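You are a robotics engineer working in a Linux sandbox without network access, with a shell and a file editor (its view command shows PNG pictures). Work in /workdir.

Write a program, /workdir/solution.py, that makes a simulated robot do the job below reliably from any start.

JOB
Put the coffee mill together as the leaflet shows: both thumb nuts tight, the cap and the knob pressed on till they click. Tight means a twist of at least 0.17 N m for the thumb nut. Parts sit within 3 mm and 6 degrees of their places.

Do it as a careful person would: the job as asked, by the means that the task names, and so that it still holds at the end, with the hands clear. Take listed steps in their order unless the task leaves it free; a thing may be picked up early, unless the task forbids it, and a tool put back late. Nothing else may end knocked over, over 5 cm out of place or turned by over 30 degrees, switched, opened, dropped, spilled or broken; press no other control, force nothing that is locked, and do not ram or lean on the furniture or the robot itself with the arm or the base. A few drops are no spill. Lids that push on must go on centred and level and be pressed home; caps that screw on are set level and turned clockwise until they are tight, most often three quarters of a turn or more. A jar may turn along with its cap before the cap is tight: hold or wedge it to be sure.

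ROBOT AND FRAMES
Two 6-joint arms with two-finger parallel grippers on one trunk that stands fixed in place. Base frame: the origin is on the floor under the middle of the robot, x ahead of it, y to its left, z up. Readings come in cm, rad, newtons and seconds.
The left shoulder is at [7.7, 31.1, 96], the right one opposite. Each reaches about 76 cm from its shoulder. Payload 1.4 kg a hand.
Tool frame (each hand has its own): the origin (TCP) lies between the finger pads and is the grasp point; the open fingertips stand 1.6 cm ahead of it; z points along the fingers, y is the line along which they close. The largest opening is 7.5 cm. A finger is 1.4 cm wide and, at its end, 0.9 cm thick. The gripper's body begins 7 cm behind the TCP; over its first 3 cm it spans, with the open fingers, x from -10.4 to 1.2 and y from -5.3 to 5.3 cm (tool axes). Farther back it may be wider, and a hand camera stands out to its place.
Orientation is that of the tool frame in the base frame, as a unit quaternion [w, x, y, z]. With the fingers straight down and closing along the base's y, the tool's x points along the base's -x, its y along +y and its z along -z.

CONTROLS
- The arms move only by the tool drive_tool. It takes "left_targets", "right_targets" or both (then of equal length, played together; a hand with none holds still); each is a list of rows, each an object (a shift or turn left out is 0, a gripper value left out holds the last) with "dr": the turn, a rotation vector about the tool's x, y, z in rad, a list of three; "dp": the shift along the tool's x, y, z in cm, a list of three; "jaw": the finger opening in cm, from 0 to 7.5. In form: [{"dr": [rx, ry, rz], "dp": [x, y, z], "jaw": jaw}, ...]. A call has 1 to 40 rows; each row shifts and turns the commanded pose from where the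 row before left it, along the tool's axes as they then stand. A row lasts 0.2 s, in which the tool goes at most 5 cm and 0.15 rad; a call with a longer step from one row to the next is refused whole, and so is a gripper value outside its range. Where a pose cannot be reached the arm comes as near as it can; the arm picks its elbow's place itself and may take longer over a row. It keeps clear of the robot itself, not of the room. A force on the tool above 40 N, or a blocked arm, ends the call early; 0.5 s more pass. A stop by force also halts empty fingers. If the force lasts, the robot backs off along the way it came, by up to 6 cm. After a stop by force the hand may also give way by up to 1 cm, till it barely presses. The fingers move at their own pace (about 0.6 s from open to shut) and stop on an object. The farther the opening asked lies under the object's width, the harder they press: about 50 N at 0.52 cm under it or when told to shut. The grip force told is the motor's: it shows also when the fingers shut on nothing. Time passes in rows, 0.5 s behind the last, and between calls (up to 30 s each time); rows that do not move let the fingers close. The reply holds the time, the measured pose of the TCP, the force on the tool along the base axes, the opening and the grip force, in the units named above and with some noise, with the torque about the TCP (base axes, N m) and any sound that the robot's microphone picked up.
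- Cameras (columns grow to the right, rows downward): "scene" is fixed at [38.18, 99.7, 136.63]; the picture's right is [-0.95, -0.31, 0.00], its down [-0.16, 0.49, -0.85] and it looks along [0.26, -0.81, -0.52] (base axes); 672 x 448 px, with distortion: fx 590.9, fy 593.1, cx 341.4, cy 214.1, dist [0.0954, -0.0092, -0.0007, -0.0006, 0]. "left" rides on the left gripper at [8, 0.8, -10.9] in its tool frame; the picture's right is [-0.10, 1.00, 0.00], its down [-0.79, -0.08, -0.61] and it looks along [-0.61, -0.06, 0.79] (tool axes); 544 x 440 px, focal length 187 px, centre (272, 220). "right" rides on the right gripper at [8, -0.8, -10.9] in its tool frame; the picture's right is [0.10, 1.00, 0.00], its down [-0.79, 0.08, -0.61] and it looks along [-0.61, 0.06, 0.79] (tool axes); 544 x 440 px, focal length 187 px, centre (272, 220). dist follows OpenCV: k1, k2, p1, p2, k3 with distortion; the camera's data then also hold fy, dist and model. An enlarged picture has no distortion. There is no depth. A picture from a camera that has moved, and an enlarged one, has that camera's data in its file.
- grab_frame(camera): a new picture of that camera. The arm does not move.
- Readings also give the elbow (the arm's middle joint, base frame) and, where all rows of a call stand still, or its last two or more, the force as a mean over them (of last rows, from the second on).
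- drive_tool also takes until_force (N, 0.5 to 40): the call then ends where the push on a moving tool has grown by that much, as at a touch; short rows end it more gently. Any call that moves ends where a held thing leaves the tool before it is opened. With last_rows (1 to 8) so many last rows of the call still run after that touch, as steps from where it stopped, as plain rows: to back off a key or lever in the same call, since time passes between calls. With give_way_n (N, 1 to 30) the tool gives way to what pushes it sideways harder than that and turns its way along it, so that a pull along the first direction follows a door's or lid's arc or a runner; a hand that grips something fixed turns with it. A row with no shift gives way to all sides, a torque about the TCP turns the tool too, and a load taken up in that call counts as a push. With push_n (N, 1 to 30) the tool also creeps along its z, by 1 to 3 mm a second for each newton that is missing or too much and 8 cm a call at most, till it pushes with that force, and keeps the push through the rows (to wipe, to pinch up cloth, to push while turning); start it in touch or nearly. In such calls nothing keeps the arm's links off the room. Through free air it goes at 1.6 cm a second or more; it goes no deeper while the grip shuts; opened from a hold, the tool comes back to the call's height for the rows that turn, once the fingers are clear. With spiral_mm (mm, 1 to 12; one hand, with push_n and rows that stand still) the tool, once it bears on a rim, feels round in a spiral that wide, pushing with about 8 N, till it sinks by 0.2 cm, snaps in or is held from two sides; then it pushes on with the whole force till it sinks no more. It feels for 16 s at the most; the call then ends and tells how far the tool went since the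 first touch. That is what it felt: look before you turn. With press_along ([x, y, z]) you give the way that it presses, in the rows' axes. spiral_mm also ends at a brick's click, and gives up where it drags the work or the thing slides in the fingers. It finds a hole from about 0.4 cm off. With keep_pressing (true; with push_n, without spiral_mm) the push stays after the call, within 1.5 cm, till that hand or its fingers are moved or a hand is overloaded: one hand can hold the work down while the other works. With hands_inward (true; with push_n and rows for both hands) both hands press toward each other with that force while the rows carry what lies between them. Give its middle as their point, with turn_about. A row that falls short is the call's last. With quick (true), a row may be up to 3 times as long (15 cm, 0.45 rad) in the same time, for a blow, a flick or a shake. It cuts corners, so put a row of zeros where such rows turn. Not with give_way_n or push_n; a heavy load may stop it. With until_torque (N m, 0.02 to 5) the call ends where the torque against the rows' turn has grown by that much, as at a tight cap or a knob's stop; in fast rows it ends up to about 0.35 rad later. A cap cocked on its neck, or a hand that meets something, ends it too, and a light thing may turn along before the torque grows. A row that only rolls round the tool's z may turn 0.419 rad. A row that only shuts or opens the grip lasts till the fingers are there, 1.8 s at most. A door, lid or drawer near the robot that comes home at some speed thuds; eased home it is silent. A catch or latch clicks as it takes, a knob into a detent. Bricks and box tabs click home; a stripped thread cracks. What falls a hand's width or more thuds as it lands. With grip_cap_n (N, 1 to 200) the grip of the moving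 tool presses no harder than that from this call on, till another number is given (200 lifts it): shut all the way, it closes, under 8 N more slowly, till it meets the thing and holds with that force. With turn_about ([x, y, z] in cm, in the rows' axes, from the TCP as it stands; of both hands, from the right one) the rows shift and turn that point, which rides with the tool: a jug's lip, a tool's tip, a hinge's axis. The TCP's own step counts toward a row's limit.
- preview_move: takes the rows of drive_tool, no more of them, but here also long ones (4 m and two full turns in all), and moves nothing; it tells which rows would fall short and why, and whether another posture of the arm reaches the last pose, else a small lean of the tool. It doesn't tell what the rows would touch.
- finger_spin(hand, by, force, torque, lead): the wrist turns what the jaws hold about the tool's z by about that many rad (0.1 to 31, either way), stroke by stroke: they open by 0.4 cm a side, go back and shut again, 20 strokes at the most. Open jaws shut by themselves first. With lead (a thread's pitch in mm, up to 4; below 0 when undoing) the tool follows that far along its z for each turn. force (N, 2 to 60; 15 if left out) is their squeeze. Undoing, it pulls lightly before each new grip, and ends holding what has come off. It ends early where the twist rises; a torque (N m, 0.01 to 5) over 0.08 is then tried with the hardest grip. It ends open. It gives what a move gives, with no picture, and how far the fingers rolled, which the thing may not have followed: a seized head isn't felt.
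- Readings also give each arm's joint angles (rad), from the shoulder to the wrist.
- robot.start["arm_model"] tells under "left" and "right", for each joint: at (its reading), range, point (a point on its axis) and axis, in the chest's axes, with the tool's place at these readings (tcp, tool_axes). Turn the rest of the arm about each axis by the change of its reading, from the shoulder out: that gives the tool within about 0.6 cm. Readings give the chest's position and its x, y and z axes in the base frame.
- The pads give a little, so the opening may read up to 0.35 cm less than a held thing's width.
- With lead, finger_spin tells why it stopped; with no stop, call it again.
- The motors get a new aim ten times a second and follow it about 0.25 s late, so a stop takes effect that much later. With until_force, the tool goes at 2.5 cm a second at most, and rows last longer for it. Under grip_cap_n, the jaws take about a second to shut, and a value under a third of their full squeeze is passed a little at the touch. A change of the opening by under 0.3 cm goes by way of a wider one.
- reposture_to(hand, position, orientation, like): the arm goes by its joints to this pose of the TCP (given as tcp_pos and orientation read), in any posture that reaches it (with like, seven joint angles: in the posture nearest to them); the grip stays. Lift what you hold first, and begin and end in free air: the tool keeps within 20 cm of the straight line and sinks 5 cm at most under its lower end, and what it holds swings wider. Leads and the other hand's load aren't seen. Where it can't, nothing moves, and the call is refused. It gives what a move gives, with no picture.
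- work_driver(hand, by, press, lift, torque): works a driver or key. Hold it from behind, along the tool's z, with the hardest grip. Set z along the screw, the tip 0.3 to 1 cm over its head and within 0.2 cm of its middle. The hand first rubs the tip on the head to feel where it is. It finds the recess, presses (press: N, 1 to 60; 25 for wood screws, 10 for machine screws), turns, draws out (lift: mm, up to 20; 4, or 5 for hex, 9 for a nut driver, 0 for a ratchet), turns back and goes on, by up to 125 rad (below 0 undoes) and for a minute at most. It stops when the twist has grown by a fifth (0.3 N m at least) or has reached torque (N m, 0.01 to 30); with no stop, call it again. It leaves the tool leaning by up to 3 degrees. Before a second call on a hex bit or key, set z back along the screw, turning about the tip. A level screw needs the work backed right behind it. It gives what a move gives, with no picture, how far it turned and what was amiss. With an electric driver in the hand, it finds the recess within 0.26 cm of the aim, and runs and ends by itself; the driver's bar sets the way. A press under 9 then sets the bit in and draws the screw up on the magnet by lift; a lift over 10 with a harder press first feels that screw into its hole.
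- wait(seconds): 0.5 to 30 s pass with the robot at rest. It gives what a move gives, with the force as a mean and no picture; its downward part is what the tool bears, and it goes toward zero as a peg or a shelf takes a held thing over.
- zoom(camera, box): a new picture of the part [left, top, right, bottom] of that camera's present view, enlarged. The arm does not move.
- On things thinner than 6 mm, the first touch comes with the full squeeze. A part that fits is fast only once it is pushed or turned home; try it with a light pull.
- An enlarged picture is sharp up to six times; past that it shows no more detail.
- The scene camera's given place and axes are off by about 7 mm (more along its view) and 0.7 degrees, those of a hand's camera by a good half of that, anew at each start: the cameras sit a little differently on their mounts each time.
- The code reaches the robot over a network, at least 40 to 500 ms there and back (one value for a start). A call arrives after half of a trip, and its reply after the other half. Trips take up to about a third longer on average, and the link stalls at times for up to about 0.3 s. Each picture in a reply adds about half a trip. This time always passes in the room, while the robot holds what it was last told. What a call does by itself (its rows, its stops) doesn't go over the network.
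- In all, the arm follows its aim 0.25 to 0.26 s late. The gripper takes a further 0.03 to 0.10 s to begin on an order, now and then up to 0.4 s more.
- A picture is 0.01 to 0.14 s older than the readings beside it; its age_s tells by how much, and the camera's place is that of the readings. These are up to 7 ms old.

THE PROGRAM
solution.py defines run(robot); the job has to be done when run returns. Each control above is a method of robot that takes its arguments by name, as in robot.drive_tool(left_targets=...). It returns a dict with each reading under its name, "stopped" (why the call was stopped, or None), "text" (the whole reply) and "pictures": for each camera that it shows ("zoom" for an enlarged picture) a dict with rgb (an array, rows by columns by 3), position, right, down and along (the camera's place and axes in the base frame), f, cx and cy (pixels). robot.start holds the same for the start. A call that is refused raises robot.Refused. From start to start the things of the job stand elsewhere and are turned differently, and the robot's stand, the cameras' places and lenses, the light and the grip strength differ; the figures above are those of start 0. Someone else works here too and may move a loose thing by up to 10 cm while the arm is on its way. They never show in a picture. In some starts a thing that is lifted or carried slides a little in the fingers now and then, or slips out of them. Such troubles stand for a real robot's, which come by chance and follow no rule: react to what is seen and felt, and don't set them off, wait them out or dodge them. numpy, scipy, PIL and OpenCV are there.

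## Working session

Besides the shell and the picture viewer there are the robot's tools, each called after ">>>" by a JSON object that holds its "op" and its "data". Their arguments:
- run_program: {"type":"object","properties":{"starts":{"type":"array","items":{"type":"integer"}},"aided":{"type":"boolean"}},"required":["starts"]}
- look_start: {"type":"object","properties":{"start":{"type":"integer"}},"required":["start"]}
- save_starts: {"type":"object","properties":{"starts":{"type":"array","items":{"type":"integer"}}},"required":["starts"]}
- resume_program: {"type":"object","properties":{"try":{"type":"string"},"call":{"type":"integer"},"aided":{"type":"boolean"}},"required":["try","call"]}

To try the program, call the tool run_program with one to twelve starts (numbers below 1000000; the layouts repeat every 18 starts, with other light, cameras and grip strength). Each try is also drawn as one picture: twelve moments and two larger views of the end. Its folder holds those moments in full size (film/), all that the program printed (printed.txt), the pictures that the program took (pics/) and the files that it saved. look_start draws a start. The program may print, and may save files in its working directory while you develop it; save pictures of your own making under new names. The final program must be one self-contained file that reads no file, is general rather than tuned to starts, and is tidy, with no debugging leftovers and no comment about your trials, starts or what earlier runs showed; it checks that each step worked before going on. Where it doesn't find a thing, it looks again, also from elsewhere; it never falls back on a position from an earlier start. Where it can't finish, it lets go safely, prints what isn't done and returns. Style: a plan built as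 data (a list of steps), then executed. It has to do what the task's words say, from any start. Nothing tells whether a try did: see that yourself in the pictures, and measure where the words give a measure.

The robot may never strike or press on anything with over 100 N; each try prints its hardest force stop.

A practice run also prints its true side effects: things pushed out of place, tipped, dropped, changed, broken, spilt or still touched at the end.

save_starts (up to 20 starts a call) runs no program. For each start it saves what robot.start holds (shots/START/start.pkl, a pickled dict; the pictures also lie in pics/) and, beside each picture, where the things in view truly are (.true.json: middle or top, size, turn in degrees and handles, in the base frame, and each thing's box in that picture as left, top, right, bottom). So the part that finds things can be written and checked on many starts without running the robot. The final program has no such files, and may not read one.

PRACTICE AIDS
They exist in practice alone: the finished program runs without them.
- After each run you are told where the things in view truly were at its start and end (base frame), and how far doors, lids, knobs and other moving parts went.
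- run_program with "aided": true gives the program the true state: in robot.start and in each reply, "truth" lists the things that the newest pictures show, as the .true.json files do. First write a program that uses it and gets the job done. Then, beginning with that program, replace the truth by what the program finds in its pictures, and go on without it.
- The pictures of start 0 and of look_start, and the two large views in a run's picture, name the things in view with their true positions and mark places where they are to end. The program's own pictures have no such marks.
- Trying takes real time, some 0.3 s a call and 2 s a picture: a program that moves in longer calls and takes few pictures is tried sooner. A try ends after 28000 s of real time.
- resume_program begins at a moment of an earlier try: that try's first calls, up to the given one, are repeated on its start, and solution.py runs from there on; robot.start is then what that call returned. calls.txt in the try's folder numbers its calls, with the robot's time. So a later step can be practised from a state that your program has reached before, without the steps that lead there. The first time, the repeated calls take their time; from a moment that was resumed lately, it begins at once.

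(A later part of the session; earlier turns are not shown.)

>>> {"op": "run_program", "data": {"starts": [161,162,163,164,165,166,167,168,169,170]}}

```text
start 161: the program ran to its end; ended at 2143 s after 1307 calls; force stops 0; side effects: none; picture: runs/043_start161/film.png
truly, at the start (base frame, cm): coffee mill middle [50.2, 20.1, 79.6], turned -79.0 degrees; grounds cup middle [41.3, 51.4, 76.6], turned -91.0 degrees; mill spindle middle [59.5, 37.7, 81.4], turned -91.0 degrees; cone burr middle [50.0, 37.8, 76.3], turned -91.0 degrees; coil spring middle [52.1, 46.8, 75.7], turned -91.0 degrees; ring burr middle [40.0, 37.9, 76.0], turned -91.0 degrees; bean hopper middle [59.0, -8.1, 77.2], turned -87.0 degrees; hopper cover middle [48.8, -3.7, 75.5], turned -87.0 degrees; setting ring middle [39.7, -20.4, 75.1], turned -87.0 degrees; mill crank middle [39.2, -10.7, 76.8], turned -87.0 degrees; thumb nut middle [58.7, 53.2, 75.3], turned -91.0 degrees; thumb nut middle [58.6, 46.7, 75.3], turned -91.0 degrees; spindle cap middle [49.2, -11.2, 75.3], turned -87.0 degrees; crank knob middle [49.6, -18.1, 76.3], turned -87.0 degrees; burr tray middle [48.6, 44.8, 75.1], turned -91.0 degrees
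truly, at the end (base frame, cm): coffee mill middle [50.3, 20.1, 79.6], turned -79.0 degrees; grounds cup middle [47.7, 19.7, 77.5], turned -79.0 degrees; bean hopper middle [50.3, 20.1, 86.2], turned -79.0 degrees; hopper cover middle [50.2, 20.1, 89.4], turned -45.0 degrees; setting ring middle [50.2, 20.1, 91.1], turned -45.0 degrees; mill crank middle [50.8, 16.5, 92.9], turned -81.0 degrees; thumb nut middle [49.1, 26.0, 84.7], turned 164.0 degrees; thumb nut middle [51.4, 14.2, 84.7], turned 99.0 degrees; spindle cap middle [50.3, 20.0, 93.8], turned -62.0 degrees; crank knob middle [51.5, 12.8, 94.0], turned -58.0 degrees; burr tray middle [48.6, 44.8, 75.1], turned -91.0 degrees; duster middle [42.4, 67.4, 74.7]; crank tray middle [49.2, -10.7, 74.9], turned -87.0 degrees
fit cone burr: the cone burr is not where it was
tighten thumb nut: the right arm stopped: right hand out of reach, approached as far as the arm can: row 1 (row 1: the arm can't take that pose from this posture; short by 0.0 cm and 0.052 rad)
The mill is put together.

start 162: the program ran to its end; ended at 1677 s after 1111 calls; force stops 0; side effects: none; picture: runs/043_start162/film.png
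truly, at the start (base frame, cm): coffee mill middle [51.6, 11.5, 79.6], turned -89.0 degrees; grounds cup middle [48.3, 44.3, 76.6], turned -88.0 degrees; mill spindle middle [67.1, 31.5, 81.4], turned -88.0 degrees; cone burr middle [57.6, 31.1, 76.3], turned -88.0 degrees; coil spring middle [59.3, 40.2, 75.7], turned -88.0 degrees; ring burr middle [47.6, 30.8, 76.0], turned -88.0 degrees; bean hopper middle [63.6, -16.3, 77.2], turned -91.0 degrees; hopper cover middle [53.7, -11.2, 75.5], turned -91.0 degrees; setting ring middle [43.5, -27.2, 75.1], turned -91.0 degrees; mill crank middle [43.6, -17.5, 76.8], turned -91.0 degrees; thumb nut middle [65.6, 46.9, 75.3], turned -88.0 degrees; thumb nut middle [65.8, 40.4, 75.3], turned -88.0 degrees; spindle cap middle [53.6, -18.7, 75.3], turned -91.0 degrees; crank knob middle [53.5, -25.7, 76.3], turned -91.0 degrees; duster middle [47.4, 62.4, 74.7]; burr tray middle [55.8, 38.1, 75.1], turned -88.0 degrees
truly, at the end (base frame, cm): coffee mill middle [51.6, 11.5, 79.6], turned -89.0 degrees; grounds cup middle [49.1, 11.4, 77.5], turned -89.0 degrees; bean hopper middle [51.6, 11.5, 86.2], turned -89.0 degrees; hopper cover middle [51.5, 11.5, 89.4], turned -89.0 degrees; setting ring middle [51.5, 11.5, 91.1], turned -91.0 degrees; mill crank middle [51.6, 7.9, 92.9], turned -90.0 degrees; thumb nut middle [51.5, 17.5, 84.7], turned 156.0 degrees; thumb nut middle [51.7, 5.5, 84.7], turned -67.0 degrees; spindle cap middle [51.5, 11.4, 93.8], turned -59.0 degrees; crank knob middle [51.6, 4.1, 94.0], turned -65.0 degrees; burr tray middle [55.8, 38.1, 75.1], turned -88.0 degrees; duster middle [47.4, 62.4, 74.7]; crank tray middle [53.6, -18.2, 74.9], turned -91.0 degrees
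fit hopper cover: the hopper cover is not where it was
The mill is put together.

start 163: the program ran to its end; ended at 2134 s after 1279 calls; force stops 0; side effects: none; picture: runs/043_start163/film.png
truly, at the start (base frame, cm): coffee mill middle [54.9, 15.1, 79.6], turned -83.0 degrees; grounds cup middle [46.3, 46.3, 76.6], turned -88.0 degrees; mill spindle middle [65.2, 33.5, 81.4], turned -88.0 degrees; cone burr middle [55.7, 33.2, 76.3], turned -88.0 degrees; coil spring middle [57.3, 42.2, 75.7], turned -88.0 degrees; ring burr middle [45.7, 32.7, 76.0], turned -88.0 degrees; bean hopper middle [64.0, -13.4, 77.2], turned -84.0 degrees; hopper cover middle [53.5, -9.4, 75.5], turned -84.0 degrees; setting ring middle [45.2, -26.6, 75.1], turned -84.0 degrees; mill crank middle [44.2, -16.9, 76.8], turned -84.0 degrees; thumb nut middle [63.6, 49.0, 75.3], turned -88.0 degrees; thumb nut middle [63.8, 42.5, 75.3], turned -88.0 degrees; spindle cap middle [54.3, -16.9, 75.3], turned -84.0 degrees; crank knob middle [55.0, -23.9, 76.3], turned -84.0 degrees; duster middle [47.4, 62.4, 74.7]; burr tray middle [53.9, 40.1, 75.1], turned -88.0 degrees
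truly, at the end (base frame, cm): coffee mill middle [54.9, 15.1, 79.6], turned -83.0 degrees; grounds cup middle [52.4, 14.7, 77.5], turned -83.0 degrees; bean hopper middle [54.9, 15.1, 86.2], turned -83.0 degrees; hopper cover middle [54.9, 15.0, 89.4], turned -45.0 degrees; setting ring middle [55.0, 14.9, 91.1], turned -41.0 degrees; mill crank middle [55.3, 11.3, 92.9], turned -84.0 degrees; thumb nut middle [55.7, 9.2, 84.7], turned -152.0 degrees; thumb nut middle [54.2, 21.1, 84.7], turned 165.0 degrees; spindle cap middle [55.0, 14.8, 93.8], turned -65.0 degrees; crank knob middle [55.7, 7.6, 94.0], turned -31.0 degrees; burr tray middle [53.9, 40.1, 75.1], turned -88.0 degrees; duster middle [47.4, 62.4, 74.7]; crank tray middle [54.2, -16.4, 74.9], turned -84.0 degrees
press_on crank knob: the part slipped out of the right hand
The mill is put together.

start 164: the program ran to its end; ended at 2215 s after 1200 calls; force stops 0; side effects: none; picture: runs/043_start164/film.png
truly, at the start (base frame, cm): coffee mill middle [51.9, 13.8, 79.6], turned -100.0 degrees; grounds cup middle [43.6, 45.3, 76.6], turned -91.0 degrees; mill spindle middle [61.6, 31.3, 81.4], turned -91.0 degrees; cone burr middle [52.1, 31.6, 76.3], turned -91.0 degrees; coil spring middle [54.3, 40.5, 75.7], turned -91.0 degrees; ring burr middle [42.1, 31.8, 76.0], turned -91.0 degrees; bean hopper middle [60.1, -15.5, 77.2], turned -90.0 degrees; hopper cover middle [50.1, -10.6, 75.5], turned -90.0 degrees; setting ring middle [40.1, -26.8, 75.1], turned -90.0 degrees; mill crank middle [40.1, -17.1, 76.8], turned -90.0 degrees; thumb nut middle [61.0, 46.9, 75.3], turned -91.0 degrees; thumb nut middle [60.8, 40.4, 75.3], turned -91.0 degrees; spindle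 cap middle [50.1, -18.1, 75.3], turned -90.0 degrees; crank knob middle [50.1, -25.1, 76.3], turned -90.0 degrees; duster middle [42.4, 62.4, 74.7]; burr tray middle [50.8, 38.6, 75.1], turned -91.0 degrees
truly, at the end (base frame, cm): coffee mill middle [51.9, 13.8, 79.6], turned -100.0 degrees; grounds cup middle [49.4, 14.2, 77.5], turned -100.0 degrees; bean hopper middle [51.9, 13.7, 86.2], turned -100.0 degrees; hopper cover middle [51.9, 13.6, 89.4], turned -70.0 degrees; setting ring middle [51.9, 13.6, 91.1], turned -39.0 degrees; mill crank middle [51.2, 10.0, 92.9], turned -100.0 degrees; thumb nut middle [53.0, 19.7, 84.7], turned 138.0 degrees; thumb nut middle [50.9, 7.9, 84.7], turned -154.0 degrees; spindle cap middle [51.8, 13.4, 93.8], turned -55.0 degrees; crank knob middle [50.6, 6.3, 94.0], turned -54.0 degrees; burr tray middle [50.8, 38.6, 75.1], turned -91.0 degrees; duster middle [42.4, 62.4, 74.7]; crank tray middle [50.1, -17.6, 74.9], turned -90.0 degrees
The mill is put together.

start 165: the program ran to its end; ended at 2297 s after 1286 calls; force stops 0; side effects: none; picture: runs/043_start165/film.png
truly, at the start (base frame, cm): coffee mill middle [53.0, 9.3, 79.6], turned -89.0 degrees; grounds cup middle [45.9, 43.7, 76.6], turned -85.0 degrees; mill spindle middle [65.4, 31.9, 81.4], turned -85.0 degrees; cone burr middle [55.9, 31.1, 76.3], turned -85.0 degrees; coil spring middle [57.1, 40.2, 75.7], turned -85.0 degrees; ring burr middle [46.0, 30.2, 76.0], turned -85.0 degrees; bean hopper middle [64.4, -13.8, 77.2], turned -87.0 degrees; hopper cover middle [54.2, -9.2, 75.5], turned -87.0 degrees; setting ring middle [44.9, -25.9, 75.1], turned -87.0 degrees; mill crank middle [44.5, -16.2, 76.8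], turned -87.0 degrees; thumb nut middle [63.0, 47.3, 75.3], turned -85.0 degrees; thumb nut middle [63.6, 40.8, 75.3], turned -85.0 degrees; spindle cap middle [54.5, -16.7, 75.3], turned -87.0 degrees; crank knob middle [54.8, -23.7, 76.3], turned -87.0 degrees; crank tray middle [54.5, -16.2, 74.9], turned -87.0 degrees; duster middle [47.4, 62.4, 74.7]
truly, at the end (base frame, cm): coffee mill middle [53.0, 9.2, 79.6], turned -89.0 degrees; grounds cup middle [50.4, 9.2, 77.5], turned -89.0 degrees; bean hopper middle [52.9, 9.2, 86.2], turned -90.0 degrees; hopper cover middle [52.9, 9.2, 89.4], turned -96.0 degrees; setting ring middle [52.9, 9.1, 91.1], turned -46.0 degrees; mill crank middle [52.9, 5.5, 92.9], turned -90.0 degrees; thumb nut middle [53.1, 3.2, 84.7], turned -29.0 degrees; thumb nut middle [52.9, 15.2, 84.7], turned 167.0 degrees; spindle cap middle [52.8, 9.0, 93.8], turned -58.0 degrees; crank knob middle [52.9, 1.7, 94.0], turned -53.0 degrees; burr tray middle [53.8, 37.9, 75.1], turned -85.0 degrees; duster middle [47.4, 62.4, 74.7]; crank tray middle [54.5, -16.2, 74.9], turned -87.0 degrees
fit coil spring: the coil spring is not to be seen in its place
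fit thumb nut: the part slipped out of the left hand
The mill is put together.

start 166: the program ran to its end; ended at 835 s after 283 calls; force stops 0; side effects: none; picture: runs/043_start166/film.png
truly, at the start (base frame, cm): coffee mill middle [52.1, 9.3, 79.6], turned -81.0 degrees; grounds cup middle [41.0, 43.4, 76.6], turned -85.0 degrees; mill spindle middle [60.6, 31.7, 81.4], turned -85.0 degrees; cone burr middle [51.1, 30.8, 76.3], turned -85.0 degrees; coil spring middle [52.3, 39.9, 75.7], turned -85.0 degrees; ring burr middle [41.1, 29.9, 76.0], turned -85.0 degrees; bean hopper middle [59.8, -13.0, 77.2], turned -87.0 degrees; hopper cover middle [49.6, -8.5, 75.5], turned -87.0 degrees; setting ring middle [40.5, -25.3, 75.1], turned -87.0 degrees; mill crank middle [40.0, -15.6, 76.8], turned -87.0 degrees; thumb nut middle [58.1, 47.0, 75.3], turned -85.0 degrees; thumb nut middle [58.7, 40.5, 75.3], turned -85.0 degrees; spindle cap middle [50.0, -16.0, 75.3], turned -87.0 degrees; crank knob middle [50.4, -23.0, 76.3], turned -87.0 degrees; crank tray middle [50.0, -15.5, 74.9], turned -87.0 degrees; duster middle [42.4, 62.4, 74.7]
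truly, at the end (base frame, cm): coffee mill middle [52.1, 9.3, 79.6], turned -81.0 degrees; grounds cup middle [49.6, 9.0, 77.5], turned -81.0 degrees; mill spindle middle [47.4, 17.8, 74.6], turned -168.0 degrees; cone burr middle [51.1, 30.8, 76.3], turned -85.0 degrees; coil spring middle [52.3, 39.9, 75.7], turned -85.0 degrees; ring burr middle [41.1, 29.9, 76.0], turned -85.0 degrees; bean hopper middle [59.8, -13.0, 77.2], turned -87.0 degrees; hopper cover middle [49.6, -8.5, 75.5], turned -87.0 degrees; setting ring middle [40.5, -25.3, 75.1], turned -87.0 degrees; mill crank middle [40.0, -15.6, 76.8], turned -87.0 degrees; thumb nut middle [58.1, 47.0, 75.3], turned -85.0 degrees; thumb nut middle [58.7, 40.5, 75.3], turned -85.0 degrees; spindle cap middle [50.0, -16.0, 75.3], turned -87.0 degrees; crank knob middle [50.4, -23.0, 76.3], turned -87.0 degrees; burr tray middle [49.0, 37.6, 75.1], turned -85.0 degrees; duster middle [42.4, 62.4, 74.7]
fit spindle: the part slipped out of the left hand
fit spindle: no hand can take the spindle to its place
fit spindle: no hand can take the spindle to its place
fit spindle: no hand can take the spindle to its place
fit spindle: no hand can take the spindle to its place
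fit spindle: no hand can take the spindle to its place
fit spindle: no hand can take the spindle to its place
fit spindle: no hand can take the spindle to its place
Not done: fit spindle, fit cone burr, fit ring burr, fit coil spring, fit hopper, fit thumb nut, tighten thumb nut, fit thumb nut, tighten thumb nut, fit hopper cover, fit setting ring, fit crank, press_on spindle cap, press_on crank knob

start 167: the program ran to its end; ended at 2238 s after 1332 calls; force stops 0; side effects: none; picture: runs/043_start167/film.png
truly, at the start (base frame, cm): coffee mill middle [52.2, 11.8, 79.6], turned -94.0 degrees; grounds cup middle [41.0, 41.9, 76.6], turned -90.0 degrees; mill spindle middle [59.3, 28.3, 81.4], turned -90.0 degrees; cone burr middle [49.8, 28.4, 76.3], turned -90.0 degrees; coil spring middle [51.8, 37.4, 75.7], turned -90.0 degrees; ring burr middle [39.8, 28.4, 76.0], turned -90.0 degrees; bean hopper middle [58.0, -12.1, 77.2], turned -88.0 degrees; hopper cover middle [47.8, -7.5, 75.5], turned -88.0 degrees; setting ring middle [38.5, -24.1, 75.1], turned -88.0 degrees; mill crank middle [38.1, -14.4, 76.8], turned -88.0 degrees; thumb nut middle [58.4, 43.8, 75.3], turned -90.0 degrees; thumb nut middle [58.3, 37.3, 75.3], turned -90.0 degrees; spindle cap middle [48.1, -15.0, 75.3], turned -88.0 degrees; crank knob middle [48.4, -22.0, 76.3], turned -88.0 degrees; crank tray middle [48.1, -14.5, 74.9], turned -88.0 degrees; duster middle [42.4, 62.4, 74.7]
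truly, at the end (base frame, cm): coffee mill middle [52.2, 11.8, 79.6], turned -94.0 degrees; grounds cup middle [49.6, 12.0, 77.5], turned -94.0 degrees; bean hopper middle [52.1, 11.9, 86.2], turned -94.0 degrees; hopper cover middle [52.1, 11.8, 89.4], turned -61.0 degrees; setting ring middle [52.1, 11.8, 91.1], turned -45.0 degrees; mill crank middle [51.8, 8.2, 92.9], turned -94.0 degrees; thumb nut middle [52.6, 17.8, 84.7], turned 130.0 degrees; thumb nut middle [51.8, 5.9, 84.7], turned 165.0 degrees; spindle cap middle [52.1, 11.7, 93.8], turned -59.0 degrees; crank knob middle [51.6, 4.4, 94.0], turned -57.0 degrees; burr tray middle [48.3, 35.4, 75.1], turned -90.0 degrees; duster middle [42.4, 62.4, 74.7]; crank tray middle [48.1, -14.5, 74.9], turned -88.0 degrees
fit ring burr: the part slipped out of the right hand
fit thumb nut: the part slipped out of the left hand
fit thumb nut: the fingers did not get hold of the thumb nut
tighten thumb nut: the fingers came off the thumb nut
The mill is put together.

start 168: the program ran to its end; ended at 2141 s after 1206 calls; force stops 0; side effects: none; picture: runs/043_start168/film.png
truly, at the start (base frame, cm): coffee mill middle [54.9, 4.8, 79.6], turned -117.0 degrees; grounds cup middle [46.3, 41.3, 76.6], turned -91.0 degrees; mill spindle middle [64.4, 27.6, 81.4], turned -91.0 degrees; cone burr middle [54.9, 27.7, 76.3], turned -91.0 degrees; coil spring middle [57.0, 36.7, 75.7], turned -91.0 degrees; ring burr middle [44.9, 27.8, 76.0], turned -91.0 degrees; bean hopper middle [64.4, -20.1, 77.2], turned -85.0 degrees; hopper cover middle [54.0, -16.0, 75.5], turned -85.0 degrees; setting ring middle [45.5, -33.1, 75.1], turned -85.0 degrees; mill crank middle [44.7, -23.4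, 76.8], turned -85.0 degrees; thumb nut middle [63.6, 43.1, 75.3], turned -91.0 degrees; thumb nut middle [63.5, 36.6, 75.3], turned -91.0 degrees; spindle cap middle [54.7, -23.5, 75.3], turned -85.0 degrees; crank knob middle [55.3, -30.5, 76.3], turned -85.0 degrees; duster middle [47.4, 57.4, 74.7]; burr tray middle [53.5, 34.7, 75.1], turned -91.0 degrees
truly, at the end (base frame, cm): coffee mill middle [54.9, 4.8, 79.6], turned -117.0 degrees; grounds cup middle [52.6, 5.9, 77.5], turned -117.0 degrees; bean hopper middle [54.9, 4.8, 86.2], turned -116.0 degrees; hopper cover middle [54.8, 4.7, 89.4], turned -68.0 degrees; setting ring middle [54.8, 4.7, 91.1], turned 10.0 degrees; mill crank middle [53.1, 1.5, 92.9], turned -118.0 degrees; thumb nut middle [57.6, 10.2, 84.7], turned 149.0 degrees; thumb nut middle [52.2, -0.6, 84.7], turned -95.0 degrees; spindle cap middle [54.7, 4.6, 93.8], turned -64.0 degrees; crank knob middle [51.3, -1.8, 94.0], turned -44.0 degrees; duster middle [47.4, 57.4, 74.7]; burr tray middle [53.5, 34.7, 75.1], turned -91.0 degrees; crank tray middle [54.7, -23.0, 74.9], turned -85.0 degrees
The mill is put together.

start 169: the program ran to its end; ended at 1843 s after 1203 calls; force stops 0; side effects: none; picture: runs/043_start169/film.png
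truly, at the start (base frame, cm): coffee mill middle [55.1, 9.2, 79.6], turned -100.0 degrees; grounds cup middle [45.8, 40.9, 76.6], turned -89.0 degrees; mill spindle middle [64.3, 27.6, 81.4], turned -89.0 degrees; cone burr middle [54.8, 27.5, 76.3], turned -89.0 degrees; coil spring middle [56.7, 36.5, 75.7], turned -89.0 degrees; ring burr middle [44.8, 27.4, 76.0], turned -89.0 degrees; bean hopper middle [64.4, -20.8, 77.2], turned -90.0 degrees; hopper cover middle [54.4, -15.9, 75.5], turned -90.0 degrees; setting ring middle [44.4, -32.1, 75.1], turned -90.0 degrees; mill crank middle [44.4, -22.4, 76.8], turned -90.0 degrees; thumb nut middle [63.2, 43.1, 75.3], turned -89.0 degrees; thumb nut middle [63.2, 36.6, 75.3], turned -89.0 degrees; spindle cap middle [54.4, -23.4, 75.3], turned -90.0 degrees; crank knob middle [54.4, -30.4, 76.3], turned -90.0 degrees; duster middle [47.4, 57.4, 74.7]; burr tray middle [53.2, 34.5, 75.1], turned -89.0 degrees
truly, at the end (base frame, cm): coffee mill middle [55.1, 9.2, 79.6], turned -100.0 degrees; grounds cup middle [52.6, 9.6, 77.5], turned -100.0 degrees; bean hopper middle [55.1, 9.2, 86.2], turned -100.0 degrees; hopper cover middle [55.0, 9.1, 89.4], turned -72.0 degrees; setting ring middle [55.0, 9.1, 91.1], turned -90.0 degrees; mill crank middle [54.4, 5.6, 92.9], turned -101.0 degrees; thumb nut middle [56.2, 15.1, 84.7], turned 131.0 degrees; thumb nut middle [54.1, 3.3, 84.7], turned -59.0 degrees; spindle cap middle [55.0, 9.0, 93.8], turned -41.0 degrees; crank knob middle [53.7, 1.8, 94.0], turned -52.0 degrees; duster middle [47.4, 57.4, 74.7]; burr tray middle [53.2, 34.5, 75.1], turned -89.0 degrees; crank tray middle [54.5, -22.9, 74.9], turned -90.0 degrees
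The mill is put together.

start 170: the program ran to its end; ended at 1866 s after 1033 calls; force stops 0; side effects: none; picture: runs/043_start170/film.png
truly, at the start (base frame, cm): coffee mill middle [52.8, 3.4, 79.6], turned -98.0 degrees; grounds cup middle [47.2, 38.2, 76.6], turned -81.0 degrees; mill spindle middle [67.5, 27.8, 81.4], turned -81.0 degrees; cone burr middle [58.1, 26.3, 76.3], turned -81.0 degrees; coil spring middle [58.6, 35.5, 75.7], turned -81.0 degrees; ring burr middle [48.2, 24.7, 76.0], turned -81.0 degrees; bean hopper middle [63.6, -19.3, 77.2], turned -89.0 degrees; hopper cover middle [53.5, -14.4, 75.5], turned -89.0 degrees; setting ring middle [43.7, -30.7, 75.1], turned -89.0 degrees; mill crank middle [43.6, -21.0, 76.8], turned -89.0 degrees; thumb nut middle [64.0, 42.9, 75.3], turned -81.0 degrees; thumb nut middle [65.0, 36.5, 75.3], turned -81.0 degrees; spindle cap middle [53.6, -21.9, 75.3], turned -89.0 degrees; crank knob middle [53.7, -28.9, 76.3], turned -89.0 degrees; duster middle [47.4, 57.4, 74.7]; burr tray middle [55.5, 32.9, 75.1], turned -81.0 degrees
truly, at the end (base frame, cm): coffee mill middle [52.8, 3.4, 79.6], turned -98.0 degrees; grounds cup middle [50.3, 3.7, 77.5], turned -98.0 degrees; bean hopper middle [52.8, 3.4, 86.2], turned -98.0 degrees; hopper cover middle [52.7, 3.2, 89.4], turned -70.0 degrees; setting ring middle [52.7, 3.2, 91.1], turned 8.0 degrees; mill crank middle [52.2, -0.4, 92.9], turned -98.0 degrees; thumb nut middle [51.9, -2.5, 84.7], turned -81.0 degrees; thumb nut middle [53.7, 9.4, 84.7], turned 175.0 degrees; spindle cap middle [52.7, 3.1, 93.8], turned -66.0 degrees; crank knob middle [51.7, -4.1, 94.0], turned -54.0 degrees; duster middle [47.4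, 57.4, 74.7]; burr tray middle [55.5, 32.9, 75.1], turned -81.0 degrees; crank tray middle [53.6, -21.4, 74.9], turned -89.0 degrees
The mill is put together.
```

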